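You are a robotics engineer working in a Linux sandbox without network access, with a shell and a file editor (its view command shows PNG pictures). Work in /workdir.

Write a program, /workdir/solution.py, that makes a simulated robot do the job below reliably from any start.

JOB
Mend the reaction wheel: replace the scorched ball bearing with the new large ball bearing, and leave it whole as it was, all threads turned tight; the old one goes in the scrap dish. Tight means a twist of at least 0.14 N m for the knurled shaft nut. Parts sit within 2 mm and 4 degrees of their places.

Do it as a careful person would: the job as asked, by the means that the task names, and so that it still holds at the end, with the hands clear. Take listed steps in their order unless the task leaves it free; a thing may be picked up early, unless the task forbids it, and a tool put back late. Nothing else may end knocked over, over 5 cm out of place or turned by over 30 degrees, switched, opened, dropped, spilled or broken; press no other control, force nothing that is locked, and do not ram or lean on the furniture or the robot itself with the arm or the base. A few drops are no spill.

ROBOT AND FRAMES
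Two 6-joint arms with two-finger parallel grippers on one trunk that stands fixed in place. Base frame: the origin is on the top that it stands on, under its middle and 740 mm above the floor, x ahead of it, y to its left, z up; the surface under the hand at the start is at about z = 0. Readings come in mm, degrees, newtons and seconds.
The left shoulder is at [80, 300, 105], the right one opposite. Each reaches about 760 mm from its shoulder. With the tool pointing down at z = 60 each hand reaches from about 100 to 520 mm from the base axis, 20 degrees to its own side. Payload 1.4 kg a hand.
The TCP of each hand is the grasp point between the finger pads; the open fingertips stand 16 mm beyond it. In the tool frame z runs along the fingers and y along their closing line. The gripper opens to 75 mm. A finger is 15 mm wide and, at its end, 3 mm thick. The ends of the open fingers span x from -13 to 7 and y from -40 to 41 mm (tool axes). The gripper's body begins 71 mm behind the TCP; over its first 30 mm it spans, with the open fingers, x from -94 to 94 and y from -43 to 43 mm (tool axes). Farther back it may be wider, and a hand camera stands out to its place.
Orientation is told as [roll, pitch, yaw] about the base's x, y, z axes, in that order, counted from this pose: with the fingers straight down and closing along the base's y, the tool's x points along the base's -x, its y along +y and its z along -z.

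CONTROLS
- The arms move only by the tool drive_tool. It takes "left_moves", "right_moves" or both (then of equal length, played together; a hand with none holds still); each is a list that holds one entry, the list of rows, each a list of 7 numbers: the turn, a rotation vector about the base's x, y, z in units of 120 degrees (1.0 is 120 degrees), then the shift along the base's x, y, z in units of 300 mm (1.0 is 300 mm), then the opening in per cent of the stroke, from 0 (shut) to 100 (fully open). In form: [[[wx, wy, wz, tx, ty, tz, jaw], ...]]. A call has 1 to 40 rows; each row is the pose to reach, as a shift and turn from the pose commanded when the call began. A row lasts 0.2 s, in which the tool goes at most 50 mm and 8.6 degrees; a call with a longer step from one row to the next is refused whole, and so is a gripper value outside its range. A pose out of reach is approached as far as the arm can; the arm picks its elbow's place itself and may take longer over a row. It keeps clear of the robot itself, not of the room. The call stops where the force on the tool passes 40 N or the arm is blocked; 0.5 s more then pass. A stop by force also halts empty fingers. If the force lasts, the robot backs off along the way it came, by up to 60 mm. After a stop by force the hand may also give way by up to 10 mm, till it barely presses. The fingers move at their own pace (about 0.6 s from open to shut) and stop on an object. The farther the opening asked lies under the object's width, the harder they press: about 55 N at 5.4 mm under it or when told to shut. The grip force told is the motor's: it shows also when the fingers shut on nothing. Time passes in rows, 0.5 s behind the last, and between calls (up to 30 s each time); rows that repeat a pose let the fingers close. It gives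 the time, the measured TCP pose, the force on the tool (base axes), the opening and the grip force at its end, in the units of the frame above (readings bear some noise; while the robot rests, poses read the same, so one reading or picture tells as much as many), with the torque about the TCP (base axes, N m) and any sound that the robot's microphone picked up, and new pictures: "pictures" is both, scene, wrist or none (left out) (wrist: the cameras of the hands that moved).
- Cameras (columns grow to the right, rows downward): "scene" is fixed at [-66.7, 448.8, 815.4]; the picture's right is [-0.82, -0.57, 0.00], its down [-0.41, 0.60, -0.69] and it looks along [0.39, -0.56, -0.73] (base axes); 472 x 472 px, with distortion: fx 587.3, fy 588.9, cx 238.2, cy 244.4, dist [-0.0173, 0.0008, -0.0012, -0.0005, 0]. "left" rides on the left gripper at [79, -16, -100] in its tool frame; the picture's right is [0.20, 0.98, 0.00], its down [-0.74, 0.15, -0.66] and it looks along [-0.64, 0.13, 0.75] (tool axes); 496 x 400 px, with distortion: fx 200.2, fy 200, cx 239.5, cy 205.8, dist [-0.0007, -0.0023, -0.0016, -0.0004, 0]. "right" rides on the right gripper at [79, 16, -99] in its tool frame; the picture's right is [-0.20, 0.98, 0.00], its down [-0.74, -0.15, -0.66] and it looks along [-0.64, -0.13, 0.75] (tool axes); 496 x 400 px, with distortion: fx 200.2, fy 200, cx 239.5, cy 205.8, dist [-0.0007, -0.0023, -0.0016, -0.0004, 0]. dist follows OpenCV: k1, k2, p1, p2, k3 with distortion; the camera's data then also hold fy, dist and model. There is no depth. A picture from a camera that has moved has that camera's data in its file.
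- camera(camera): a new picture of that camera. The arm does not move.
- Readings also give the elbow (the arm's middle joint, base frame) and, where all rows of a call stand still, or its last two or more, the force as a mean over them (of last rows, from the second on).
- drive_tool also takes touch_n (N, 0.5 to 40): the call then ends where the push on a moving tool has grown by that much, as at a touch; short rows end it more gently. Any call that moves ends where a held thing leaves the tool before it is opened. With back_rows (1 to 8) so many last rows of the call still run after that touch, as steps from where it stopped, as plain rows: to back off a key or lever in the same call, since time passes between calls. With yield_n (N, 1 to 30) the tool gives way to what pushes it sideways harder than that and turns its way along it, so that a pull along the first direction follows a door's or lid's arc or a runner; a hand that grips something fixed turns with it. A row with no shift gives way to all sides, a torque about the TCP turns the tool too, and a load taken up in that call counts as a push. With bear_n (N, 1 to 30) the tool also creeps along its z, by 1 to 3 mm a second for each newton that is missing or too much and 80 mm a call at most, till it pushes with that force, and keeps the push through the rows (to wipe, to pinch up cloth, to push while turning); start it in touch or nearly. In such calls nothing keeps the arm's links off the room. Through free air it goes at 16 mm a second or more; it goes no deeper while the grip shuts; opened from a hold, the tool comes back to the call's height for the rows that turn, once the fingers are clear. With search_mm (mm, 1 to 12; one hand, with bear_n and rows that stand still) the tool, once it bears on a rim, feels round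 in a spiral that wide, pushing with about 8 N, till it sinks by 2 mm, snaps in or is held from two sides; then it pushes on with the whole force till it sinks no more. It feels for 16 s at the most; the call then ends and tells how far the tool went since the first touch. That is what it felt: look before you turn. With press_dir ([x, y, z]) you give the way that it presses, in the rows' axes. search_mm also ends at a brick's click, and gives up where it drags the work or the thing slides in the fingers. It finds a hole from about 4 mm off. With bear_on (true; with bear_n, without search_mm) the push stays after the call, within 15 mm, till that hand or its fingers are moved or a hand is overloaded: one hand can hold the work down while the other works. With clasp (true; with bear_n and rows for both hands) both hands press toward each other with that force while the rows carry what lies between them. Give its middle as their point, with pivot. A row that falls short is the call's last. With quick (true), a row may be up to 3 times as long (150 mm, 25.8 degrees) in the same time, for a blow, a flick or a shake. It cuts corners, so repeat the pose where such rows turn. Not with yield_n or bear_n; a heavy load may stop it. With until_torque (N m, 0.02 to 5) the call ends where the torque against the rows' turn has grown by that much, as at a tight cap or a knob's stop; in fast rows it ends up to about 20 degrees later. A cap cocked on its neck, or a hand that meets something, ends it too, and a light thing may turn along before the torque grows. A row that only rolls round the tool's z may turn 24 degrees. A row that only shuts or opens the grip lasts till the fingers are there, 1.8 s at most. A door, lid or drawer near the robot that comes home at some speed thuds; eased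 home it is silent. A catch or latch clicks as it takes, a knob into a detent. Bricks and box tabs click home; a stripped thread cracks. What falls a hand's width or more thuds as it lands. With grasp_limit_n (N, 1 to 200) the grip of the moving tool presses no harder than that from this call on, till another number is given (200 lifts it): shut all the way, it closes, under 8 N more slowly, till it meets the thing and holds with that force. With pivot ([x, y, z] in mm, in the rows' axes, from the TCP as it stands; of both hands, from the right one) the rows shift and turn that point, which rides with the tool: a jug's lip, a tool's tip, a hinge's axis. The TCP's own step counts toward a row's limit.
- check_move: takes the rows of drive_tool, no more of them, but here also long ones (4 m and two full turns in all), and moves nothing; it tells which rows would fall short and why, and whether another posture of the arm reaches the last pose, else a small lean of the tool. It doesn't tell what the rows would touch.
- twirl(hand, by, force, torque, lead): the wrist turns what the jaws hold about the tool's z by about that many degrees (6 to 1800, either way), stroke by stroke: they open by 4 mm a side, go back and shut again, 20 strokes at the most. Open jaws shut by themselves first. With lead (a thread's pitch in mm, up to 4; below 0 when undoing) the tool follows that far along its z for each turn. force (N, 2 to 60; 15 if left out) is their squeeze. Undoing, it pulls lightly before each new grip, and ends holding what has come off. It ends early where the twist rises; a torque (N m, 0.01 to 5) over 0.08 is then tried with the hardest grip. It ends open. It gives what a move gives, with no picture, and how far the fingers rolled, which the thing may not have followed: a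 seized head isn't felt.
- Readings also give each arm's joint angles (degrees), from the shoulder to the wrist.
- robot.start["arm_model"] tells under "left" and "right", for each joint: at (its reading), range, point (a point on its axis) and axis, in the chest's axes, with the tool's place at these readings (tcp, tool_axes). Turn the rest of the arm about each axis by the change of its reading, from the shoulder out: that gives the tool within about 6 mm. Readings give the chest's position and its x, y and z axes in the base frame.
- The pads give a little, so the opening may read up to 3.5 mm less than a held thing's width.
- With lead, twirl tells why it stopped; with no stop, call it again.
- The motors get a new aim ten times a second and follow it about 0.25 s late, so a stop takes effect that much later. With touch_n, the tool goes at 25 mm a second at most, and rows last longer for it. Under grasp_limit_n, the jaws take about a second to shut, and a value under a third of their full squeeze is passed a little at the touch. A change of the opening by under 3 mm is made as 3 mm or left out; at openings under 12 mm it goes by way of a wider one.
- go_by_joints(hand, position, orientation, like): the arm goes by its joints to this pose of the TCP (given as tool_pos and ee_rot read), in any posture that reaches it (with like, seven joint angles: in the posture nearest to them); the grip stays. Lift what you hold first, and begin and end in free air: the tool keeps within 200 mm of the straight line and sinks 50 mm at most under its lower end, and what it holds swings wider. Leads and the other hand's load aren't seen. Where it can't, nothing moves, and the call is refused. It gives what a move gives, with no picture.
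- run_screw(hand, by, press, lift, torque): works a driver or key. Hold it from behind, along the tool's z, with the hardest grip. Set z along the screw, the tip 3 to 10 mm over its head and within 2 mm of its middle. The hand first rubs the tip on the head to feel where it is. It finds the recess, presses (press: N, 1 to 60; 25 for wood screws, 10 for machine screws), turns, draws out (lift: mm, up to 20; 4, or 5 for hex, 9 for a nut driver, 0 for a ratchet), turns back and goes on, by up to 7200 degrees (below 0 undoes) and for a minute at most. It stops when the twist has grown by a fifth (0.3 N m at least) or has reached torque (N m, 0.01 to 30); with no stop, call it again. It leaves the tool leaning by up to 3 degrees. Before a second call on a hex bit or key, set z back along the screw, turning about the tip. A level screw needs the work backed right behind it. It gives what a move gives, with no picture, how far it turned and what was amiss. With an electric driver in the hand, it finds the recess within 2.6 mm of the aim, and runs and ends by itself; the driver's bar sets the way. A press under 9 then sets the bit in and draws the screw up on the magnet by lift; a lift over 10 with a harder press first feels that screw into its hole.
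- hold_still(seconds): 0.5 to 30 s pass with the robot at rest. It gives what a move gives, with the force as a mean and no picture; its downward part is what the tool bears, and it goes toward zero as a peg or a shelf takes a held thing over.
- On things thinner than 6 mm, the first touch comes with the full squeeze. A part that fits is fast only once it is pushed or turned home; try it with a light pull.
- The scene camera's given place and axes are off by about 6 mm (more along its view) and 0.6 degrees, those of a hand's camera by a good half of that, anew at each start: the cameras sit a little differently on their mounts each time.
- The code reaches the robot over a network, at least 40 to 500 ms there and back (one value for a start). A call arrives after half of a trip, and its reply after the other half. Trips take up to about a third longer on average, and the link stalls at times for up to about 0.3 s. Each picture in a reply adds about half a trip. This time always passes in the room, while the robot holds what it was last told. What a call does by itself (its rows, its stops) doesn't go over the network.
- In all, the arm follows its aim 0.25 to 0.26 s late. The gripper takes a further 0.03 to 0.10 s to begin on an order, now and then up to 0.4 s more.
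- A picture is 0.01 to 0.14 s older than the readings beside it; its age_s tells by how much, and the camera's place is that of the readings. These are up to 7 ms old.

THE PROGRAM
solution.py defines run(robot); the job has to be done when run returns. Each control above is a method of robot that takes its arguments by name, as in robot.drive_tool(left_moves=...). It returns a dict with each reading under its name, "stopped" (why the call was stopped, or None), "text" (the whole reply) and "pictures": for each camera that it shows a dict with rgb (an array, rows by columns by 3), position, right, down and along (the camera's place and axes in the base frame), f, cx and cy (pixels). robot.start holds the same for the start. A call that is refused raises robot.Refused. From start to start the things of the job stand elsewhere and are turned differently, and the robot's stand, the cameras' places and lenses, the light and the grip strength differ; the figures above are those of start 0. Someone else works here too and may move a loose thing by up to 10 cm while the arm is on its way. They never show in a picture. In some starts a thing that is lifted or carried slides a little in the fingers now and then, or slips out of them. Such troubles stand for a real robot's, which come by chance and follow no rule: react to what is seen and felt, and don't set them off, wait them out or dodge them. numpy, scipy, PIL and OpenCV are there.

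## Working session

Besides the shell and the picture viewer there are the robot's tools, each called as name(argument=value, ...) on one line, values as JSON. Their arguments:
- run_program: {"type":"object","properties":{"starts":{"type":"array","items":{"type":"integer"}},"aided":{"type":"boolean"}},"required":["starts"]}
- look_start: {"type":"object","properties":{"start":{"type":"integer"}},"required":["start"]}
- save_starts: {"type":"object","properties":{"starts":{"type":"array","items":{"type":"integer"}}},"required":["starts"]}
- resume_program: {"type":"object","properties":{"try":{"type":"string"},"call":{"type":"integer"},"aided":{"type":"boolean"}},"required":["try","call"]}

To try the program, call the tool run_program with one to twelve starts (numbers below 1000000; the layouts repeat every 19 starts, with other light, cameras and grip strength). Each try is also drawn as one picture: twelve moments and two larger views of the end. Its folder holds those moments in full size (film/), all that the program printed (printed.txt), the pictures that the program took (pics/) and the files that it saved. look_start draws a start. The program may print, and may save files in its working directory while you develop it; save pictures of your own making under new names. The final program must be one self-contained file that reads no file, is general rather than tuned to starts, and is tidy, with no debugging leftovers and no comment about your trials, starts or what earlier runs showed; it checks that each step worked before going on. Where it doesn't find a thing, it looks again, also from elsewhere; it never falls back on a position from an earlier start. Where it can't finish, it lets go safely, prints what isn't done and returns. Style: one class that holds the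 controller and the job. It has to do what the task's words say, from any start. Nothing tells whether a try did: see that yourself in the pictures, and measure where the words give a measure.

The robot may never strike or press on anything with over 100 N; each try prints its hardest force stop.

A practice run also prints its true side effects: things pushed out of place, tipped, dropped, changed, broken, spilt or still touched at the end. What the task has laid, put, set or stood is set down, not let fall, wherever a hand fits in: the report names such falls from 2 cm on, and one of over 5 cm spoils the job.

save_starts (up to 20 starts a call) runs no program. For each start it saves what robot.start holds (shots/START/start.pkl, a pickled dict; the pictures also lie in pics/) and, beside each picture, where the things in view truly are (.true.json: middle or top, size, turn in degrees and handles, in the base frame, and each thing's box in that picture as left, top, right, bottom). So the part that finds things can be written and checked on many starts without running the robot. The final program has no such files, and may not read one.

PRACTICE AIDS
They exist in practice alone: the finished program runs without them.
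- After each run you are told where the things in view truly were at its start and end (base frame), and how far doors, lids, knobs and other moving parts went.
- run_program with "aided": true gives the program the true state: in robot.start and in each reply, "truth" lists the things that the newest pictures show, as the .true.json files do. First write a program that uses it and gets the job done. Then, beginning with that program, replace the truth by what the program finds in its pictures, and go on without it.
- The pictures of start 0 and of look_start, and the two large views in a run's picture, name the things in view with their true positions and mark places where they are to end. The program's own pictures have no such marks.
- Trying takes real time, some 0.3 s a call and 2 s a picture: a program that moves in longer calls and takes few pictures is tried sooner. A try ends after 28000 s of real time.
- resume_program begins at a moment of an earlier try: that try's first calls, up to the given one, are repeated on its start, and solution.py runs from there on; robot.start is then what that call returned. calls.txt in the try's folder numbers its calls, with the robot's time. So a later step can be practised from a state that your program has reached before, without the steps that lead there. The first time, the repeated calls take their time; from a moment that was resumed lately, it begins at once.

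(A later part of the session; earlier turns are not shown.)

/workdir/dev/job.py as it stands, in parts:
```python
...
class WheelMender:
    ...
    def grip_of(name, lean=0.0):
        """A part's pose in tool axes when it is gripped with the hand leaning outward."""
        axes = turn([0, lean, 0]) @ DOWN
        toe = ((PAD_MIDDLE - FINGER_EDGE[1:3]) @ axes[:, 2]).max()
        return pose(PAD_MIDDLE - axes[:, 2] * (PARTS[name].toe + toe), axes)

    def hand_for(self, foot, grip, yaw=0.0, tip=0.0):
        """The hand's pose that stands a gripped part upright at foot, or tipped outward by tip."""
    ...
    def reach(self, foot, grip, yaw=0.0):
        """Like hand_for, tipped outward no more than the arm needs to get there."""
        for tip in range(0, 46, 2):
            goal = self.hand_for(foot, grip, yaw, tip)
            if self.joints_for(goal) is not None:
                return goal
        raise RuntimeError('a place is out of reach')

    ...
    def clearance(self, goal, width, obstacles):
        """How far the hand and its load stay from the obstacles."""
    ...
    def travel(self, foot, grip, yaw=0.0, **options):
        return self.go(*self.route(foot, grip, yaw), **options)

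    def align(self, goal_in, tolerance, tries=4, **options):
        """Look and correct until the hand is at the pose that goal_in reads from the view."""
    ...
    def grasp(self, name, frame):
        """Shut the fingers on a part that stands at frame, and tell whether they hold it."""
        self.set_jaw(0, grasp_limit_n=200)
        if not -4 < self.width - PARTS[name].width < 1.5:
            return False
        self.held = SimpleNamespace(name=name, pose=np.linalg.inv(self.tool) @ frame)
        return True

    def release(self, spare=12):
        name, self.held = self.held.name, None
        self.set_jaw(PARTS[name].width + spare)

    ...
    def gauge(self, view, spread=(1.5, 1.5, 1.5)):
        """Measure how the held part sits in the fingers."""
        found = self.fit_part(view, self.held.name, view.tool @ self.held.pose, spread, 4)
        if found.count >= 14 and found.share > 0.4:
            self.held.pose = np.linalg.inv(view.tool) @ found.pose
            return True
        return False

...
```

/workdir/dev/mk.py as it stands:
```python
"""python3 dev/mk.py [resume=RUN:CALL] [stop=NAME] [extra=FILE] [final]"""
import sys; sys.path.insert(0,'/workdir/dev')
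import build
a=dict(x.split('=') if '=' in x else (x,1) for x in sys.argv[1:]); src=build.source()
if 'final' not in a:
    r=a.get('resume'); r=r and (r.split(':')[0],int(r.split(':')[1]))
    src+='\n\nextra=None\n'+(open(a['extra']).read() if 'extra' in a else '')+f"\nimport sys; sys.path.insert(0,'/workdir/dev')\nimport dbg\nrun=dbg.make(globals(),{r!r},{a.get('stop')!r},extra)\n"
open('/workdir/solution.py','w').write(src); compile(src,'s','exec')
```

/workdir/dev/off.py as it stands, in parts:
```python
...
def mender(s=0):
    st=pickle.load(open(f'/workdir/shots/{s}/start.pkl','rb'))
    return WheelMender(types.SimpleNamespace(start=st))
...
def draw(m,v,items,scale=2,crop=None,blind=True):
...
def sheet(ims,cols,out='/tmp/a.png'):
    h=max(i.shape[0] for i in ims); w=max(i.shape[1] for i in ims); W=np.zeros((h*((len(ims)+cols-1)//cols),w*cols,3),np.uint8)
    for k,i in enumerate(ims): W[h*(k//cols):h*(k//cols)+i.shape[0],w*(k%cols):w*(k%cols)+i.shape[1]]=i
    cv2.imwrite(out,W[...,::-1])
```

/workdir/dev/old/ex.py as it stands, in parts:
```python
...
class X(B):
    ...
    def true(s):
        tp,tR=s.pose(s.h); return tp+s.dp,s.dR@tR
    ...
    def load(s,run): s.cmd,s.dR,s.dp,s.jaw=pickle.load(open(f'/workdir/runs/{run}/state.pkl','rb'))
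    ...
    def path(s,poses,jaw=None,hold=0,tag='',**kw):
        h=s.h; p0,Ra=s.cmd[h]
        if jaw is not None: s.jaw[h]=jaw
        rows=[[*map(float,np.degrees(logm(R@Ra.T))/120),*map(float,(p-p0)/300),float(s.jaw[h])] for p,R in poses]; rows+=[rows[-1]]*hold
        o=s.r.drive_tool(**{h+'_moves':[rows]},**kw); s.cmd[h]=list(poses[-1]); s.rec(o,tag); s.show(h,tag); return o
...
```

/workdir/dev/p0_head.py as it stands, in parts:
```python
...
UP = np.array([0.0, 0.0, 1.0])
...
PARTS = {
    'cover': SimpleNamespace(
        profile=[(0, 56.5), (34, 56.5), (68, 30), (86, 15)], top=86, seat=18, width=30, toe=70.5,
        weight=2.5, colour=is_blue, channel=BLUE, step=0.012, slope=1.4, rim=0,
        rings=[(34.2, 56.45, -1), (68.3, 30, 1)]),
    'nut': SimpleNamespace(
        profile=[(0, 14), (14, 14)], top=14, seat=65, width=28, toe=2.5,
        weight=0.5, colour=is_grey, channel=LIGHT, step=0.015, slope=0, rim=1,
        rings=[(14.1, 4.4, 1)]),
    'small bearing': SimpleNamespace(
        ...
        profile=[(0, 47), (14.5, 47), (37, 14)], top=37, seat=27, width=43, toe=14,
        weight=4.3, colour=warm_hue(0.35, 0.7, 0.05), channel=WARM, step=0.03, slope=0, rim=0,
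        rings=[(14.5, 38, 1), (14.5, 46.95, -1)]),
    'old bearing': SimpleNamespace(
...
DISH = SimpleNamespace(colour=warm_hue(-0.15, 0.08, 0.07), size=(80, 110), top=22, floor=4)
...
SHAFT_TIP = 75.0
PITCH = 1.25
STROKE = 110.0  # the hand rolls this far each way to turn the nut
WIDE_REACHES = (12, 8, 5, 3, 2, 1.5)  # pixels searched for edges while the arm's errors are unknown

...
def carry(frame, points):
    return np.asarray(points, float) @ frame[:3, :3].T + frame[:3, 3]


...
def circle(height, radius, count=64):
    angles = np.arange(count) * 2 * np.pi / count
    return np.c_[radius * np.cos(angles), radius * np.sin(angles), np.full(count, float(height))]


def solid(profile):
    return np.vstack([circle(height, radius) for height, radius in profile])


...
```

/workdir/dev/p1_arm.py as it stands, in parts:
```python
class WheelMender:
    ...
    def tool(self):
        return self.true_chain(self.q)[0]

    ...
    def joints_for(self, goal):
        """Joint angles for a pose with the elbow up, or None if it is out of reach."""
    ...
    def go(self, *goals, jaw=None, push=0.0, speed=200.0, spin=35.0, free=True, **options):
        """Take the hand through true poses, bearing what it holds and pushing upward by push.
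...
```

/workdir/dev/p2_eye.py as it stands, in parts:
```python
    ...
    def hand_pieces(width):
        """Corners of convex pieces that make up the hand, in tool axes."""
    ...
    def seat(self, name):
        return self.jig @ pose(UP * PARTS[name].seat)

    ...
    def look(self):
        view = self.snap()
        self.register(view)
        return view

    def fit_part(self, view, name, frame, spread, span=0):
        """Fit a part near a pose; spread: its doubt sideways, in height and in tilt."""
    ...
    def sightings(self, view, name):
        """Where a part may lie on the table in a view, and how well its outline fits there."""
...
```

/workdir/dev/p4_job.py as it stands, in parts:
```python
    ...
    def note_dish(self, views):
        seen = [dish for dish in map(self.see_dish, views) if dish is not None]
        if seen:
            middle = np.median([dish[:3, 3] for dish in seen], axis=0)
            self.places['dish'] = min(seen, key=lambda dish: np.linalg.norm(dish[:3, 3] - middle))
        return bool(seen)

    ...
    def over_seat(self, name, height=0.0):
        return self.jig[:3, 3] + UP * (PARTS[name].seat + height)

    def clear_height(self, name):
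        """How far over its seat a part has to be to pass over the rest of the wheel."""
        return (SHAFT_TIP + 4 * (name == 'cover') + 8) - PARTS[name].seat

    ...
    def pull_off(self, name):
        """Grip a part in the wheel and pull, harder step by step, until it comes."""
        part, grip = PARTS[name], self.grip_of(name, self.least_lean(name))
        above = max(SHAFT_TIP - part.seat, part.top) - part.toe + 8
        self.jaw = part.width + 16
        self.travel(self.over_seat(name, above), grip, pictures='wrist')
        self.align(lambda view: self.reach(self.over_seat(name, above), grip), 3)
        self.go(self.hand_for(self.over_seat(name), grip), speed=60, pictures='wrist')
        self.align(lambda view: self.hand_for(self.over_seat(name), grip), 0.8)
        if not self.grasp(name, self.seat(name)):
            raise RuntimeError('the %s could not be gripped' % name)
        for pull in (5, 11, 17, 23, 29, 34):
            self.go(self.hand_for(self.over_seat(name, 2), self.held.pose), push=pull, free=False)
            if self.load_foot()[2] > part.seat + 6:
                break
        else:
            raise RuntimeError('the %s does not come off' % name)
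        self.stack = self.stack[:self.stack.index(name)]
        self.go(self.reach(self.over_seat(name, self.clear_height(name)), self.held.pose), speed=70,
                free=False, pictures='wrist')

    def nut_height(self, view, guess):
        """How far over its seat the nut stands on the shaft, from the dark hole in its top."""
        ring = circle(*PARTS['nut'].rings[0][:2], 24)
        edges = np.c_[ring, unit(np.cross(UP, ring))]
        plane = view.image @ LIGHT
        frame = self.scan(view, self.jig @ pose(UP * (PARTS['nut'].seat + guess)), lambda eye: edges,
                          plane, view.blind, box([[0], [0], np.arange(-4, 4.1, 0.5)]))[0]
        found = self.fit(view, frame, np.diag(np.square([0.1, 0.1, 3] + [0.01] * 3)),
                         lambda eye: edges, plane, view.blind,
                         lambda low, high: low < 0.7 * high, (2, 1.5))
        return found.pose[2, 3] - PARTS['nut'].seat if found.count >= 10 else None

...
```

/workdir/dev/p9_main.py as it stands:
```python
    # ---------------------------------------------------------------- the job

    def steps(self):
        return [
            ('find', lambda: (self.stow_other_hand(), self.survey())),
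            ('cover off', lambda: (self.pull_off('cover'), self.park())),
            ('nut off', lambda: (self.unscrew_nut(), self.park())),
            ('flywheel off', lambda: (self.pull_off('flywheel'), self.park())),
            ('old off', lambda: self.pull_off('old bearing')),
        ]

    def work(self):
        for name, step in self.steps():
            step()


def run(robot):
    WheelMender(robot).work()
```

```bash
cd /workdir; ls runs; ls runs/012_start0; cat runs/012_start0/printed.txt | grep -v "reg True" | cut -c1-200 | head -150
```

```text
002_start0
003_start0
004_start0
005_start0
006_start0
007_start0
008_start0
009_start0
010_start0
011_start0
012_start0
calls.txt
ck_0.pkl
ck_19.pkl
ck_7.pkl
ck_70.pkl
ck_85.pkl
ck_95.pkl
film
film.png
pics
printed.txt
solution.py
views.pkl
== find: checkpoint 0 t=0 bias [0.00 0.00 0.00 0.00 0.00 0.00] lag [0.45 0.70 0.60 0.30 0.50 0.65] err [0.0 0.0 0.0 0.0 0.0 0.0] jig [0.0 0.0 0.0] {}
   TRUTH large bal [-88 -120] z0 tilt0 | wheel cov [0 0] z18 tilt0 | scrap dis [50 -290] z0 tilt0
   !! 2 None ['taken']
 3 t6 go [264.9 300.0 200.0] miss [0.8 -0.7 0.4 -0.4 0.2 0.0] F [0.9 0.0 0.5] Tz -0.01 w 75.1 {'jaw': 75}
 4 t9 go [240.9 396.2 200.0] miss [-0.3 -1.3 0.2 0.2 -0.3 0.7] F [0.0 -0.6 -0.5] Tz 0.01 w 75.1 {'jaw': 75}
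 5 t13 go [237.4 197.5 200.0] miss [1.0 0.9 0.0 0.3 0.2 -0.6] F [1.1 0.0 0.6] Tz -0.02 w 75.1 {'jaw': 75}
 6 t15 go [177.5 132.1 200.0] miss [-1.3 0.6 -0.6 0.2 0.1 -0.3] F [0.1 0.1 -0.6] Tz 0.01 w 75.1 {'jaw': 75}
 7 t18 go [95.5 98.1 200.0] miss [0.3 -0.7 0.3 -0.2 0.1 0.1] F [0.9 -0.7 1.2] Tz 0.02 w 75.1 {'jaw': 75}
     reg False 
     reg False 
     fit new bearing 6 0.10 at [284.83 -12.47 0.44] tilt [-0.0 0.0] moved [1.1 -11.0 0.4 -0.0 -0.0] sd [2.14 1.70 1.84 0.30 0.30]
     fit new bearing 60 1.00 at [-87.29 -117.91 -6.32] tilt [-0.1 -0.2] moved [0.8 -6.0 -6.3 0.2 -0.1] sd [0.18 1.15 1.19 0.28 0.28]
     fit new bearing 51 0.85 at [-87.85 -118.09 -0.84] tilt [0.0 0.0] moved [-0.2 -0.7 -0.8 -0.0 0.0] sd [0.41 1.33 1.52 0.29 0.29]
     fit new bearing 31 0.52 at [-88.90 -119.00 1.62] tilt [-0.0 0.1] moved [-1.0 2.1 1.6 -0.1 -0.0] sd [0.76 1.45 1.72 0.29 0.30]
== cover off: checkpoint 7 t=18 bias [0.01 0.04 -0.06 0.07 -0.13 -0.05] lag [0.37 0.35 0.30 0.23 0.31 0.38] err [-0.0 0.3 -0.2 2.7 1.3 1.2] jig [263.4 83.1 1.2] {'dish': '[47 -278]', 'new bearing': '[
   TRUTH large bal [-88 -120] z0 tilt0 | wheel cov [0 0] z18 tilt0 | scrap dis [50 -290] z0 tilt0
 8 t25 go [-1.1 1.3 128.4] miss [2.0 -2.1 0.8 -0.3 -0.0 0.4] F [-1.8 1.1 -0.9] Tz 0.05 w 45.9 
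 9 t26 go [-1.1 1.3 128.4] miss [0.8 -1.2 -0.1 -0.0 0.0 -0.0] F [0.2 1.8 0.2] Tz -0.03 w 45.9 
 10 t28 go [-1.1 1.3 104.9] miss [0.2 -0.1 -0.2 -0.1 -0.2 -0.1] F [-0.3 0.4 0.9] Tz 0.03 w 45.9 
 11 jaw 0 -> 28.9 55.0 moved [0.2 -0.2 0.0 -0.0 0.0 -0.0]
 12 t31 go [-1.3 1.3 107.2] miss [-0.1 0.1 0.8 0.0 -0.0 0.0] F [-0.5 0.4 -9.1] Tz 0.02 w 28.9 {'push': 5}
   !! 13 None ['heard: pop']
 13 t33 go [-1.3 1.3 107.2] miss [-2.3 2.6 -21.6 2.3 2.1 0.1] F [-0.5 -0.1 -1.6] Tz -0.03 w 28.9 {'push': 11}
 14 t35 go [-1.3 1.3 174.2] miss [-1.2 1.5 -2.0 0.4 0.4 0.0] F [-1.6 1.8 -2.9] Tz -0.02 w 28.9 
 15 t39 go [17.6 174.4 107.2] miss [-1.2 -1.6 -2.2 -0.2 0.4 -0.2] F [0.5 -1.0 0.2] Tz 0.01 w 28.9 
     fit cover 57 0.69 at [19.01 175.73 27.12] tilt [-0.1 -0.1] moved [-1.6 0.1 3.0 0.3 -0.0] sd [0.11 0.07 0.13 0.11 0.12]
 16 t40 go [18.9 175.5 90.2] miss [0.7 -0.3 1.4 0.1 -0.2 -0.0] F [2.1 0.3 2.0] Tz 0.07 w 28.9 
 17 t42 go [18.9 175.5 82.7] miss [1.2 0.0 -5.1 -0.0 -0.1 0.1] F [2.0 -1.2 10.9] Tz -0.02 w 28.9 {'push': -4.0}
 18 jaw 42 -> 42.1 0.0 moved [-0.4 0.1 0.7 0.0 0.1 -0.0]
 19 t44 go [18.9 175.5 111.7] miss [-2.1 0.7 -0.3 0.0 -0.0 0.0] F [-0.9 0.3 -1.9] Tz -0.02 w 42.1 
== nut off: checkpoint 19 t=44 bias [0.13 0.10 -0.09 -0.08 -0.35 0.05] lag [0.39 0.63 0.50 0.30 0.27 0.36] err [-0.0 0.4 -0.4 2.7 0.7 0.3] jig [261.8 80.0 0.3] {'dish': '[53 -275]', 'new bearing': '[-
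   TRUTH large bal [-88 -120] z0 tilt0 | wheel cov [18 174] z0 tilt0 | scrap dis [50 -290] z0 tilt0 | flywheel [0 0] z27 tilt0 | small bal [0 0] z54 tilt0 | knurled s [0 0] z65 tilt0
 20 t48 go [-0.7 0.7 105.5] miss [1.0 1.5 1.2 0.3 -0.3 -0.3] F [-1.0 0.7 0.2] Tz 0.04 w 45.1 
 21 t51 go [0.9 0.4 101.5] miss [0.3 -0.0 -0.0 -0.0 -0.1 -0.6] F [0.8 -2.0 1.3] Tz 0.01 w 45.1 
 22 t52 go [0.9 0.4 84.0] miss [0.8 -0.8 0.2 0.0 -0.0 0.3] F [0.5 0.9 1.8] Tz 0.01 w 45.1 {'jaw': 44}
     nut height -0.67 guess 0.00
 23 t53 go [0.9 0.4 83.3] miss [1.7 -0.8 2.1 -0.2 -0.2 0.4] F [-0.9 2.6 -2.0] Tz -0.07 w 45.1 
     nut height -0.1 guess 0.00
 24 t55 go [0.9 0.4 83.9] miss [-0.7 1.0 -1.3 0.1 -0.0 -0.1] F [-1.0 0.4 -1.8] Tz 0.00 w 45.1 
     nut height -0.2 guess 0.00
 25 t56 go [0.9 0.4 83.8] miss [-0.7 0.6 -1.3 0.4 0.2 -0.1] F [0.8 -1.3 1.3] Tz 0.00 w 45.1 
     nut height -0.33 guess 0.00
 26 jaw 0 -> 26.7 54.8 moved [-0.5 1.0 -0.3 0.2 0.1 0.0]
 27 t62 go [-0.2 -1.4 85.8] miss [0.7 0.4 0.6 0.2 -0.1 0.4] F [3.1 -2.0 0.3] Tz -0.08 w 26.7 
 28 t66 go [0.9 0.4 84.4] miss [0.3 0.5 -0.9 0.0 -0.0 0.1] F [1.2 -2.8 -0.2] Tz 0.05 w 43.5 {'jaw': 44}
     nut height 0.37 guess 0.44
 29 jaw 0 -> 26.5 54.9 moved [0.3 0.8 0.1 0.2 0.1 0.1]
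 30 t72 go [-0.3 -1.7 86.4] miss [0.1 -0.4 0.6 0.2 -0.1 0.2] F [3.0 -1.7 -0.6] Tz -0.09 w 26.2 
 31 t77 go [0.9 0.4 85.1] miss [0.1 0.4 0.6 -0.1 -0.1 0.1] F [1.3 -2.2 0.4] Tz 0.01 w 44.3 {'jaw': 44}
     nut height 1.41 guess 1.14
 32 t78 go [0.9 0.4 85.4] miss [0.4 0.2 -0.5 0.3 -0.0 0.1] F [1.1 -1.5 0.0] Tz -0.03 w 44.3 
     nut height 1.22 guess 1.14
 33 jaw 0 -> 26.7 55.2 moved [-0.2 0.5 -0.5 0.1 0.0 0.0]
 34 t84 go [0.1 -1.2 86.1] miss [0.3 0.1 0.8 0.1 -0.4 0.8] F [0.7 0.2 0.8] Tz -0.04 w 26.7 
 35 t88 go [0.9 0.4 86.0] miss [-0.1 -0.2 0.9 -0.2 0.1 -0.2] F [0.3 -1.9 0.2] Tz -0.01 w 43.7 {'jaw': 44}
     nut height 1.94 guess 1.98
 36 jaw 0 -> 26.7 55.9 moved [0.1 0.6 -0.0 0.1 0.1 -0.3]
 37 t94 go [-0.1 -1.5 86.0] miss [0.2 0.3 0.6 0.2 -0.4 0.3] F [3.2 -1.0 -0.1] Tz -0.07 w 26.7 
 38 t98 go [0.9 0.4 86.7] miss [-0.0 -0.2 0.3 -0.1 -0.1 -0.1] F [0.9 -2.7 0.2] Tz 0.02 w 43.5 {'jaw': 44}
     nut height 2.65 guess 2.70
 39 jaw 0 -> 26.2 55.0 moved [0.1 0.4 0.0 0.1 -0.0 -0.3]
 40 t104 go [-0.3 -1.6 87.3] miss [-0.1 0.0 0.8 0.1 -0.3 0.3] F [3.3 -0.5 1.1] Tz -0.11 w 26.2 
 41 t109 go [0.9 0.4 87.4] miss [-0.3 0.4 -0.1 0.1 0.2 0.2] F [1.3 -1.6 0.2] Tz 0.05 w 44.3 {'jaw': 44}
     nut height 3.41 guess 3.41
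 42 jaw 0 -> 26.7 54.4 moved [-0.2 0.8 -0.1 0.2 0.1 0.1]
 43 t115 go [-0.1 -1.1 88.0] miss [0.0 0.2 0.4 0.0 -0.3 0.2] F [4.5 -0.4 0.0] Tz -0.11 w 26.7 
 44 t120 go [0.9 0.4 88.2] miss [-0.0 0.3 -1.0 -0.1 -0.1 0.2] F [1.3 -1.5 0.6] Tz 0.05 w 43.7 {'jaw': 44}
     nut height 4.36 guess 4.18
 45 jaw 0 -> 26.7 54.6 moved [-0.1 0.7 -0.1 -0.0 -0.0 0.1]
 46 t126 go [-0.1 -1.1 89.6] miss [0.0 0.2 0.5 0.2 -0.2 0.4] F [3.9 -2.3 1.7] Tz -0.06 w 26.7 
 47 t127 go [-0.1 -1.1 89.6] miss [0.2 0.6 -0.1 0.2 -0.4 0.0] F [2.6 -0.6 -4.1] Tz -0.03 w 26.7 {'push': 4.5}
 48 t128 go [-0.1 -1.1 89.6] miss [0.3 0.5 0.5 0.2 -0.4 0.0] F [4.5 -1.9 0.1] Tz -0.07 w 26.7 
 49 t133 go [0.9 0.4 89.1] miss [0.2 0.5 -0.4 0.1 0.1 -0.0] F [1.0 -1.2 1.3] Tz 0.04 w 43.5 {'jaw': 44}
     nut height 5.09 guess 5.13
 50 jaw 0 -> 26.2 54.7 moved [-0.3 0.8 0.7 -0.2 -0.1 0.0]
 51 t138 go [0.0 -0.9 91.2] miss [0.8 0.8 0.8 0.4 -0.4 0.8] F [1.5 -1.9 -0.9] Tz -0.07 w 26.2 
 52 t140 go [0.0 -0.9 91.2] miss [0.6 0.9 -0.1 0.5 -0.4 0.4] F [1.8 0.1 -9.1] Tz -0.05 w 26.2 {'push': 4.5}
 53 t141 go [0.0 -0.9 91.2] miss [0.6 0.7 0.7 0.4 -0.3 0.5] F [0.7 -0.4 -1.8] Tz -0.01 w 26.2 
 54 t146 go [0.9 0.4 89.9] miss [-0.3 -0.3 0.6 -0.1 -0.1 0.1] F [0.1 -2.1 0.1] Tz 0.03 w 44.3 {'jaw': 44}
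     nut height 5.77 guess 5.85
 55 jaw 0 -> 26.7 54.8 moved [-0.0 0.2 0.3 -0.0 -0.0 -0.0]
 56 t151 go [-0.1 -1.2 90.1] miss [0.5 0.3 0.7 0.4 -0.3 0.2] F [2.5 -1.7 0.7] Tz -0.07 w 26.7 
 57 t152 go [-0.1 -1.2 90.1] miss [0.5 0.7 0.2 0.5 -0.3 0.2] F [-0.8 0.1 -7.8] Tz 0.00 w 26.7 {'push': 4.5}
 58 t154 go [-0.1 -1.2 90.1] miss [0.7 0.6 0.4 0.3 -0.3 0.2] F [2.2 -0.8 -3.7] Tz 0.00 w 26.7 
 59 t158 go [0.9 0.4 90.5] miss [-0.8 0.5 -0.4 0.1 0.1 -0.3] F [0.7 -2.0 -0.5] Tz 0.01 w 43.7 {'jaw': 44}
     nut height 6.54 guess 6.53
 60 t160 go [0.9 0.4 90.5] miss [0.3 -0.7 -0.7 0.2 0.1 0.2] F [1.8 -1.6 1.2] Tz 0.01 w 43.7 
     nut height 6.73 guess 6.53
 61 jaw 0 -> 26.7 55.4 moved [-0.1 -0.0 -0.3 -0.1 -0.0 -0.2]
 62 t165 go [0.2 -0.6 91.6] miss [0.3 0.5 0.2 0.0 -0.4 0.4] F [2.1 -1.1 0.6] Tz -0.06 w 26.7 
 63 t167 go [0.2 -0.6 91.6] miss [-1.4 3.1 -5.3 1.4 0.8 0.0] F [1.5 0.0 -1.3] Tz -0.05 w 26.7 {'push': 4.5}
 64 t168 go [0.2 -0.6 106.1] miss [-0.4 1.9 0.5 0.4 -0.3 0.0] F [-0.8 0.3 0.5] Tz 0.02 w 26.7 
 65 t171 go [-0.6 0.0 106.1] miss [0.1 -0.4 0.3 -0.3 0.1 -0.2] F [-0.6 0.8 -1.7] Tz 0.03 w 26.7 
 66 t174 go [-118.2 5.7 39.1] miss [3.3 -1.1 -0.6 0.1 -0.2 0.4] F [-0.3 0.2 1.1] Tz 0.00 w 26.7 
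     fit nut 37 0.58 at [-117.67 4.88 17.73] tilt [-1.3 1.3] moved [1.4 -2.7 -2.9 -1.9 -1.4] sd [0.18 0.21 0.30 0.76 0.80]
 67 t175 go [-118.5 7.7 28.0] miss [0.1 -0.8 0.9 -0.5 0.1 -0.1] F [-0.3 0.6 0.0] Tz 0.04 w 26.7 
 68 t176 go [-118.5 7.7 20.5] miss [-0.8 0.2 0.7 -0.2 -0.1 0.2] F [-0.8 -1.4 6.9] Tz 0.03 w 26.7 {'push': -2.0}
 69 jaw 40 -> 39.7 0.0 moved [-0.1 0.3 -0.7 -0.0 -0.0 -0.0]
 70 t179 go [-118.5 7.7 45.5] miss [-0.7 0.2 -1.0 0.1 0.0 0.1] F [0.5 1.3 -1.1] Tz -0.03 w 39.7 
== flywheel off: checkpoint 70 t=179 bias [-0.29 0.14 -0.09 -0.18 -0.07 -0.20] lag [0.39 0.62 0.36 0.33 0.39 0.65] err [-0.0 0.4 -0.2 2.5 1.0 0.6] jig [262.0 80.4 0.4] {'dish': '[52 -275]', 'new beari
   TRUTH large bal [-88 -120] z0 tilt0 | wheel cov [18 174] z0 tilt0 | scrap dis [50 -290] z0 tilt0 | flywheel [0 0] z27 tilt0 | small bal [0 0] z54 tilt0 | knurled s [-116 9] z0 tilt0
 71 t182 go [-0.7 0.7 99.0] miss [-2.5 0.5 1.0 0.1 0.0 -0.3] F [-0.6 -1.9 0.5] Tz 0.00 w 58.6 
 72 t184 go [-0.7 0.7 57.0] miss [-0.5 -0.4 -1.4 0.2 0.0 -0.1] F [-0.1 0.3 1.0] Tz -0.02 w 58.6 
 73 t186 go [-0.7 0.7 57.0] miss [-0.9 -1.6 0.9 -0.2 -0.2 -0.4] F [0.2 0.8 1.7] Tz -0.02 w 58.6 
 74 t187 go [-0.7 0.7 57.0] miss [-0.8 -0.1 0.6 -0.1 0.2 0.1] F [1.9 -1.5 -0.2] Tz -0.09 w 58.6 
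 75 jaw 0 -> 41.3 55.3 moved [-0.1 0.1 -0.1 0.0 0.0 0.0]
 76 t191 go [-0.4 0.9 57.7] miss [0.5 -0.6 0.4 -0.1 -0.1 -0.0] F [1.5 1.0 -12.4] Tz 0.02 w 41.3 {'push': 5}
 77 t192 go [-0.4 0.9 57.7] miss [0.3 -0.4 -0.1 -0.1 -0.1 -0.0] F [0.8 0.8 -16.1] Tz 0.03 w 41.3 {'push': 11}
 78 t194 go [-0.4 0.9 57.7] miss [0.3 -0.4 -2.0 -0.1 -0.1 -0.0] F [0.6 1.5 -18.3] Tz 0.04 w 41.3 {'push': 17}
 79 t195 go [-0.4 0.9 57.7] miss [-0.3 0.6 -28.3 2.1 1.9 0.0] F [0.1 0.1 -4.8] Tz 0.02 w 41.3 {'push': 23}
 80 t197 go [-0.4 0.9 111.7] miss [0.0 0.2 -1.2 0.2 0.2 0.6] F [-0.5 0.3 -3.5] Tz 0.01 w 41.3 
 81 t204 go [-15.4 344.6 48.7] miss [1.5 -3.4 -1.6 -0.6 -0.0 -0.6] F [0.4 -0.4 -2.4] Tz -0.02 w 41.3 
     reg False 
     fit flywheel 51 0.53 at [-18.15 347.39 24.11] tilt [0.6 0.1] moved [-0.8 -0.3 1.9 -0.6 0.3] sd [0.07 0.08 0.12 0.19 0.17]
 82 t205 go [-14.8 344.5 32.8] miss [-0.4 -1.0 0.1 0.2 0.1 -0.1] F [-0.3 0.7 -2.0] Tz 0.01 w 41.3 
 83 t206 go [-14.8 344.5 25.3] miss [-1.2 -0.2 -4.1 -0.3 0.1 -0.1] F [2.9 0.2 8.9] Tz -0.04 w 41.3 {'push': -5.8}
 84 jaw 55 -> 55.1 0.1 moved [-0.0 0.3 0.4 0.1 0.1 0.1]
 85 t210 go [-14.8 344.5 61.8] miss [1.3 1.2 0.3 -0.2 -0.0 0.1] F [0.1 -0.8 -1.3] Tz 0.04 w 55.1 
== old off: checkpoint 85 t=210 bias [-0.00 0.15 0.03 -0.11 -0.30 -0.10] lag [0.63 0.45 0.67 0.35 0.29 0.76] err [-0.0 0.3 -0.1 2.5 1.0 0.6] jig [261.9 80.3 0.4] {'dish': '[52 -275]', 'new bearing': '
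   TRUTH large bal [-88 -120] z0 tilt0 | wheel cov [18 174] z0 tilt0 | scrap dis [50 -290] z0 tilt0 | flywheel [-12 342] z0 tilt0 | small bal [-12 342] z27 tilt0 | knurled s [-116 9] z0 tilt0
 86 t216 go [-0.7 0.7 99.0] miss [3.4 -0.0 2.1 0.3 -0.6 0.1] F [-0.6 1.6 0.3] Tz -0.01 w 48.3 
 87 t218 go [-0.7 0.7 43.0] miss [-0.4 -0.7 -1.5 -0.0 -0.2 0.4] F [-0.9 -0.1 0.9] Tz 0.05 w 48.3 
 88 t220 go [-0.7 0.7 43.0] miss [-0.2 0.5 -0.6 -0.0 -0.0 -0.0] F [1.3 -1.5 1.3] Tz -0.03 w 48.3 
 89 jaw 0 -> 30.8 55.0 moved [-0.6 0.3 -0.7 0.1 0.1 0.0]
 90 t223 go [-1.1 0.8 44.5] miss [0.3 -0.7 0.9 -0.2 0.1 -0.2] F [0.4 1.0 -8.8] Tz 0.00 w 30.8 {'push': 5}
 91 t224 go [-1.1 0.8 44.5] miss [0.2 -0.7 0.4 -0.2 0.1 -0.2] F [-0.7 1.8 -13.9] Tz 0.06 w 30.8 {'push': 11}
 92 t226 go [-1.1 0.8 44.5] miss [0.1 -0.5 -2.0 -0.2 0.1 -0.2] F [-0.7 -0.2 -15.3] Tz 0.04 w 30.8 {'push': 17}
 93 t227 go [-1.1 0.8 44.5] miss [0.0 -0.9 -2.3 -0.2 0.1 -0.2] F [-2.2 0.4 -16.1] Tz 0.04 w 30.8 {'push': 23}
 94 t228 go [-1.1 0.8 44.5] miss [0.1 -0.7 -8.1 0.2 0.3 -0.1] F [0.2 -0.6 -17.3] Tz 0.00 w 30.8 {'push': 29}
 95 t231 go [-1.1 0.8 99.5] miss [0.0 0.8 0.9 0.0 -0.0 0.2] F [-0.3 -0.5 -1.4] Tz 0.03 w 30.8 
== end: checkpoint 95 t=231 bias [-0.02 0.26 0.05 -0.27 0.02 0.10] lag [0.56 0.51 0.68 0.44 0.27 0.61] err [0.0 0.3 -0.1 2.5 1.0 0.5] jig [261.4 80.0 0.3] {'dish': '[53 -275]', 'new bearing': '[-83 -1
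   TRUTH large bal [-88 -120] z0 tilt0 | wheel cov [18 174] z0 tilt0 | scrap dis [50 -290] z0 tilt0 | flywheel [-12 342] z0 tilt0 | small bal [-12 342] z27 tilt0 | knurled s [-116 9] z0 tilt0 | scorch
```

View /workdir/start0/pics/000_scene.png

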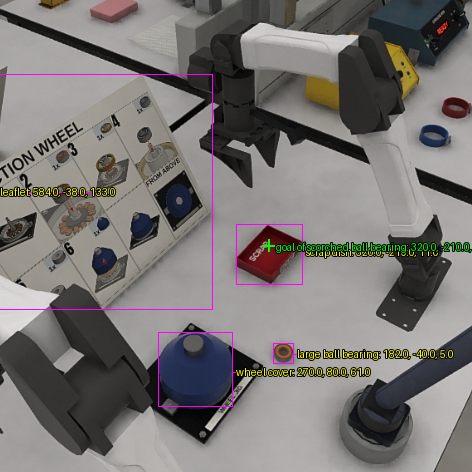

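```bash
cd /workdir; cat dev/off.py; cat dev/build.py; ls runs/012_start0/pics | head -80; python3 - <<'E'
import json
d=json.load(open('/workdir/shots/0/pics/000_scene.true.json')) if __import__('os').path.exists('/workdir/shots/0/pics/000_scene.true.json') else None
print(d)
import pickle,sys
sys.path.insert(0,'/workdir/dev')
c=pickle.load(open('/workdir/runs/012_start0/ck_95.pkl','rb'))
for k,v in c['true'].items(): print(v)
E
```

```text
import sys,pickle,types,copy; sys.path.insert(0,'/workdir/dev')
import build; open('/workdir/dev/job.py','w').write(build.source())
from job import *
np.set_printoptions(precision=2,suppress=True,linewidth=200)
def mender(s=0):
    st=pickle.load(open(f'/workdir/shots/{s}/start.pkl','rb'))
    return WheelMender(types.SimpleNamespace(start=st))
def feed(m,o):
    m.now.update(o); m.now['pictures']=dict(o['pictures']); m.read_joints(); return m.snap()
def draw(m,v,items,scale=2,crop=None,blind=True):
    im=(np.clip(v.image*.6,0,1)**(1/2.2)*255).astype(np.uint8)
    if blind: im[(v.blind>0)&(cv2.erode(v.blind,np.ones((3,3)))==0)]=(0,200,200)
    im=cv2.resize(im,None,fx=scale,fy=scale,interpolation=cv2.INTER_CUBIC)
    for T,o in items:
        P,u,n=m.trace(v,T,o if callable(o) else (lambda e:m.part_outline(o,e)))
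        for a,b in zip(u,n):
            a=(a+.5)*scale-.5; cv2.line(im,tuple(a.round().astype(int).tolist()),tuple((a+4*b).round().astype(int).tolist()),(0,255,0),1); cv2.circle(im,tuple(a.round().astype(int).tolist()),1,(255,0,0),-1)
    if crop is not None:
        c,h=crop; c=((m.project(v,c)+.5)*scale).astype(int); im=np.pad(im,((h,h),(h,h),(0,0)))[max(c[1],0):max(c[1],0)+2*h,max(c[0],0):max(c[0],0)+2*h]
    return im[::-1,::-1]
def sheet(ims,cols,out='/tmp/a.png'):
    h=max(i.shape[0] for i in ims); w=max(i.shape[1] for i in ims); W=np.zeros((h*((len(ims)+cols-1)//cols),w*cols,3),np.uint8)
    for k,i in enumerate(ims): W[h*(k//cols):h*(k//cols)+i.shape[0],w*(k%cols):w*(k%cols)+i.shape[1]]=i
    cv2.imwrite(out,W[...,::-1])
import glob
def source(): return ''.join(open(f).read() for f in sorted(glob.glob('/workdir/dev/p[0-9]_*.py')))
if __name__=='__main__': open('/workdir/dev/job.py','w').write(source())
000_left.json
000_left.png
000_right.json
000_right.png
000_scene.json
000_scene.png
002_left.json
002_left.png
003_left.json
003_left.png
005_left.json
005_left.png
006_left.json
006_left.png
008_left.json
008_left.png
009_left.json
009_left.png
010_left.json
010_left.png
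012_left.json
012_left.png
013_left.json
013_left.png
018_left.json
018_left.png
019_left.json
019_left.png
026_left.json
026_left.png
029_left.json
029_left.png
030_left.json
030_left.png
031_left.json
031_left.png
032_left.json
032_left.png
037_left.json
037_left.png
041_left.json
041_left.png
043_left.json
043_left.png
047_left.json
047_left.png
051_left.json
051_left.png
056_left.json
056_left.png
060_left.json
060_left.png
067_left.json
067_left.png
073_left.json
073_left.png
080_left.json
080_left.png
081_left.json
081_left.png
087_left.json
087_left.png
088_left.json
088_left.png
094_left.json
094_left.png
095_left.json
095_left.png
097_left.json
097_left.png
098_left.json
098_left.png
105_left.json
105_left.png
106_left.json
106_left.png
112_left.json
112_left.png
113_left.json
113_left.png
{'time_s': 0.0, 'things': [{'name': 'large ball bearing', 'centre': [182.0, -40.0, 5.0], 'size': [32.0, 32.0, 10.0], 'yaw': 69.0, 'tilt': 0, 'foot_top_z': [0.0, 10.0], 'box': [273, 343, 293, 363]}, {'name': 'wheel cover', 'centre': [270.0, 80.0, 61.0], 'size': [113.0, 113.0, 86.0], 'yaw': -90.0, 'tilt': 0, 'foot_top_z': [18.0, 104.0], 'box': [158, 332, 232, 406]}, {'name': 'scrap dish inside', 'top': [320.0, -210.0, 4.0], 'size': [100.0, 70.0], 'yaw': -90.0}, {'name': 'scrap dish', 'centre': [320.0, -210.0, 11.0], 'size': [110.0, 80.0, 22.0], 'yaw': -90.0, 'tilt': 0, 'foot_top_z': [0.0, 22.0], 'box': [236, 224, 302, 284]}, {'name': 'leaflet', 'centre': [584.0, -38.0, 133.0], 'size': [420.0, 193.0, 265.0], 'yaw': -91.0, 'tilt': 0, 'foot_top_z': [0.0, 265.0], 'box': [-7, 74, 212, 309]}]}
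{'name': 'large ball bearing', 'centre': [182.0, -40.0, 5.0], 'size': [32.0, 32.0, 10.0], 'yaw': 69.0, 'tilt': 0, 'foot_top_z': [0.0, 10.0]}
{'name': 'wheel cover', 'centre': [288.0, 254.0, 43.0], 'size': [113.0, 113.0, 86.0], 'yaw': -54.0, 'tilt': 0, 'foot_top_z': [0.0, 86.0]}
{'name': 'scrap dish', 'centre': [320.0, -210.0, 11.0], 'size': [110.0, 80.0, 22.0], 'yaw': -90.0, 'tilt': 0, 'foot_top_z': [0.0, 22.0]}
{'name': 'leaflet', 'centre': [584.0, -38.0, 133.0], 'size': [420.0, 193.0, 265.0], 'yaw': -91.0, 'tilt': 0, 'foot_top_z': [0.0, 265.0]}
{'name': 'wheel cover', 'centre': [270.0, 80.0, 61.0], 'size': [113.0, 113.0, 86.0], 'yaw': -90.0, 'tilt': 0, 'foot_top_z': [18.0, 104.0]}
{'name': 'metal wrist band', 'centre': [197.0, -720.0, 30.0], 'size': [62.0, 68.0, 20.0], 'yaw': -90.0, 'tilt': 0, 'foot_top_z': [20.0, 40.0]}
{'name': 'flywheel', 'centre': [258.0, 422.0, 15.0], 'size': [94.0, 94.0, 29.0], 'yaw': -8.0, 'tilt': 0, 'foot_top_z': [0.0, 29.0]}
{'name': 'small ball bearing', 'centre': [258.0, 422.0, 32.0], 'size': [28.0, 28.0, 10.0], 'yaw': -8.0, 'tilt': 0, 'foot_top_z': [27.0, 37.0]}
{'name': 'knurled shaft nut', 'centre': [154.0, 89.0, 7.0], 'size': [28.0, 28.0, 14.0], 'yaw': 178.0, 'tilt': 0, 'foot_top_z': [0.0, 14.0]}
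{'name': 'scorched ball bearing', 'centre': [269.0, 78.0, 86.0], 'size': [32.0, 32.0, 10.0], 'yaw': -91.0, 'tilt': 0, 'foot_top_z': [81.0, 91.0]}
```

```bash
cd /workdir; cat > /tmp/t1.py <<'E'
import sys; sys.path.insert(0,'/workdir/dev')
from off import *
m=mender(0); c=pickle.load(open('runs/012_start0/ck_95.pkl','rb')); m.__dict__.update(c)
V=pickle.load(open('runs/012_start0/views.pkl','rb'))
ims=[]
for v in V:
    if v.n in (66,15,81,88):
        v.image=v.image.astype(np.float32)
        if v.held:
            T=v.tool@v.held.pose; r=m.fit_part(v,v.held.name,T,(1.5,1.5,1.5),4)
            ims.append(draw(m,v,[(r.pose,v.held.name)],scale=6 if v.n==66 else 2,crop=(T[:3,3]+[0,0,7],250)))
            if v.n==66: ims.append(draw(m,v,[],scale=6,crop=(T[:3,3]+[0,0,7],250),blind=False))
sheet(ims,2)
E
python3 /tmp/t1.py
```

```text
(no output)
```

View /tmp/a.png

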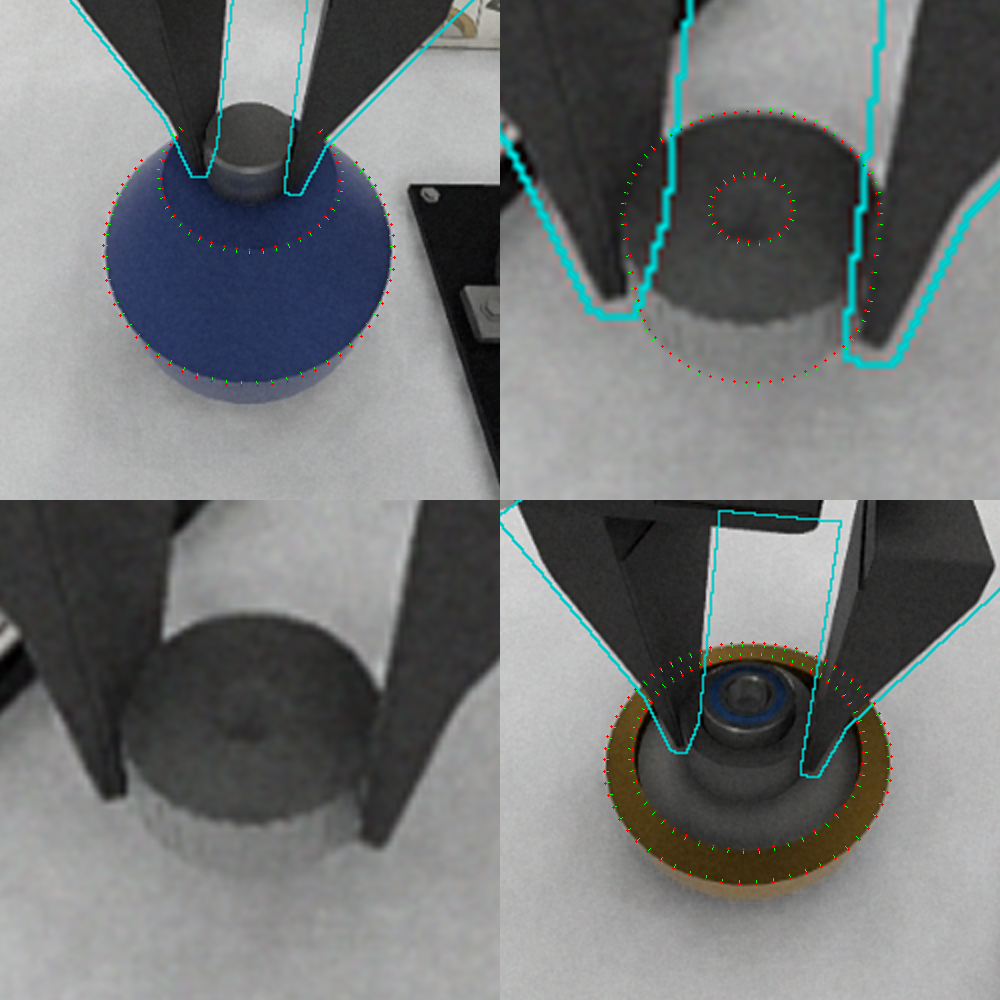

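```bash
cd /workdir; python3 - <<'E'
import re
p='dev/p0_head.py'; s=open(p).read()
s=s.replace("""step=0.015, slope=0, rim=1,
        rings=[(14.1, 4.4, 1)]),""","""step=0.03, slope=0, rim=0,
        rings=[(14, 14, 1)]),""")
s=s.replace("PITCH = 1.25\n","PITCH = 1.25\nNUT_HOLE = (14.1, 4.4)\n")
open(p,'w').write(s)
p='dev/p4_job.py'; s=open(p).read()
s=s.replace("ring = circle(*PARTS['nut'].rings[0][:2], 24)","ring = circle(*NUT_HOLE, 24)")
open(p,'w').write(s)
E
cat > dev/p5_back.py <<'E'

    # ---------------------------------------------------------------- fetching and scrapping

    def hold_for(self, name, foot):
        """The grip and the yaw that take a part off the table with the most room round the hand."""
        obstacles, width, options = self.obstacles([name]), PARTS[name].width + 18, []
        for lean in range(0, 31, 6):
            grip = self.grip_of(name, lean)
            for yaw in (0, 30, -30, 60, -60, 90, -90):
                goals = [self.hand_for(foot + UP * height, grip, yaw) for height in (0, 25)]
                if all(self.joints_for(goal) is not None for goal in goals):
                    room = min(self.clearance(goal, width, obstacles) for goal in goals)
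                    options.append((lean + abs(yaw) / 10 + 3 * max(15 - room, 0), yaw, grip))
        if not options:
            raise RuntimeError('the %s is out of reach' % name)
        return min(options, key=lambda option: option[0])[1:]

    def fetch(self, name):
        """Pick a part up from the table."""
        part = PARTS[name]
        yaw, grip = self.hold_for(name, self.places[name][:3, 3])
        above = part.top - part.toe + 22
        self.jaw = part.width + 22
        self.travel(self.places[name][:3, 3] + UP * above, grip, yaw, pictures='wrist')
        view = self.look()
        seen = [found for found in self.sightings(view, name) if found.share > 0.5]
        frame = max(seen, key=lambda found: found.count).pose

        def goal_in(view):
            nonlocal frame
            found = self.fit_part(view, name, frame, (2, 1.5, 0.3), 4)
            if found.count >= 14 and found.share > 0.4:
                frame = found.pose
            return self.hand_for(frame[:3, 3], grip, yaw)

        if np.linalg.norm(self.places[name][:2, 3] - frame[:2, 3]) > 5:
            self.go(self.hand_for(frame[:3, 3] + UP * (above - 12), grip, yaw))
        self.go(self.hand_for(frame[:3, 3] + UP, grip, yaw), speed=60, pictures='wrist')
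        self.align(goal_in, 1.0, 3)
        if not self.grasp(name, frame):
            raise RuntimeError('the %s could not be gripped' % name)
        del self.places[name]
        self.go(self.reach(frame[:3, 3] + UP * 16, self.held.pose, yaw), pictures='wrist')
        self.gauge(self.look())

    def scrap(self):
        """Lay the held part in the dish."""
        grip = self.held.pose
        self.travel(self.places['dish'][:3, 3] + UP * 60, grip, pictures='wrist')
        self.note_dish([self.look()])
        foot = self.places['dish'][:3, 3] + UP * DISH.floor
        self.go(self.reach(foot + UP * 35, grip), pictures='wrist')
        self.note_dish([self.look()])
        foot = self.places['dish'][:3, 3] + UP * DISH.floor
        goal = self.reach(foot, grip)
        points = np.vstack([carry(grip, solid(PARTS[self.held.name].profile)),
                            *self.hand_pieces(self.width)[1:]])
        lift = DISH.floor - carry(goal, points)[:, 2].min()
        self.go(self.reach(foot + UP * (lift + 2), grip), speed=60)
        self.release(8)
        self.go(self.reach(foot + UP * 40, grip), speed=100, pictures='wrist')

    # ---------------------------------------------------------------- putting the wheel together

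    def hover(self, name, height, tolerance, yaw=0.0):
        """Centre the held part over its seat."""
        def goal_in(view):
            self.gauge(view, (0.7, 0.7, 0.7))
            return self.reach(self.over_seat(name, height), self.held.pose, yaw)

        return self.align(goal_in, tolerance)

    def put_on(self, name):
        part, height = PARTS[name], self.clear_height(name) - 3
        self.travel(self.over_seat(name, height + 3), self.held.pose, pictures='wrist')
        self.hover(name, height, 0.8)
        self.go(self.hand_for(self.over_seat(name, 10), self.held.pose), speed=35, free=False,
                pictures='wrist')
        self.gauge(self.look())
        for push in (5, 11, 17, 23, 29):
            self.go(self.hand_for(self.over_seat(name, -1), self.held.pose), speed=30,
                    push=-push - part.weight, free=False, pictures='wrist')
            self.gauge(self.look())
        self.go(self.hand_for(self.over_seat(name), self.held.pose), free=False, pictures='wrist')
        self.gauge(self.look())
        self.release()
        self.stack.append(name)
        self.go(self.reach(self.over_seat(name, max(SHAFT_TIP - part.seat, part.top) - part.toe + 8),
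                           self.grip_of(name)), speed=100, pictures='wrist')
        self.look()
E
python3 - <<'E'
p='/workdir/dev/p9_main.py'; s=open(p).read()
s=s.replace("""self.pull_off('old bearing')),
""","""self.pull_off('old bearing')),
            ('scrap', self.scrap),
            ('new', lambda: self.fetch('new bearing')),
            ('new on', lambda: self.put_on('new bearing')),
            ('flywheel', lambda: self.fetch('flywheel')),
            ('flywheel on', lambda: self.put_on('flywheel')),
""")
open(p,'w').write(s)
E
python3 dev/mk.py resume=012_start0:95
```

```text
(no output)
```

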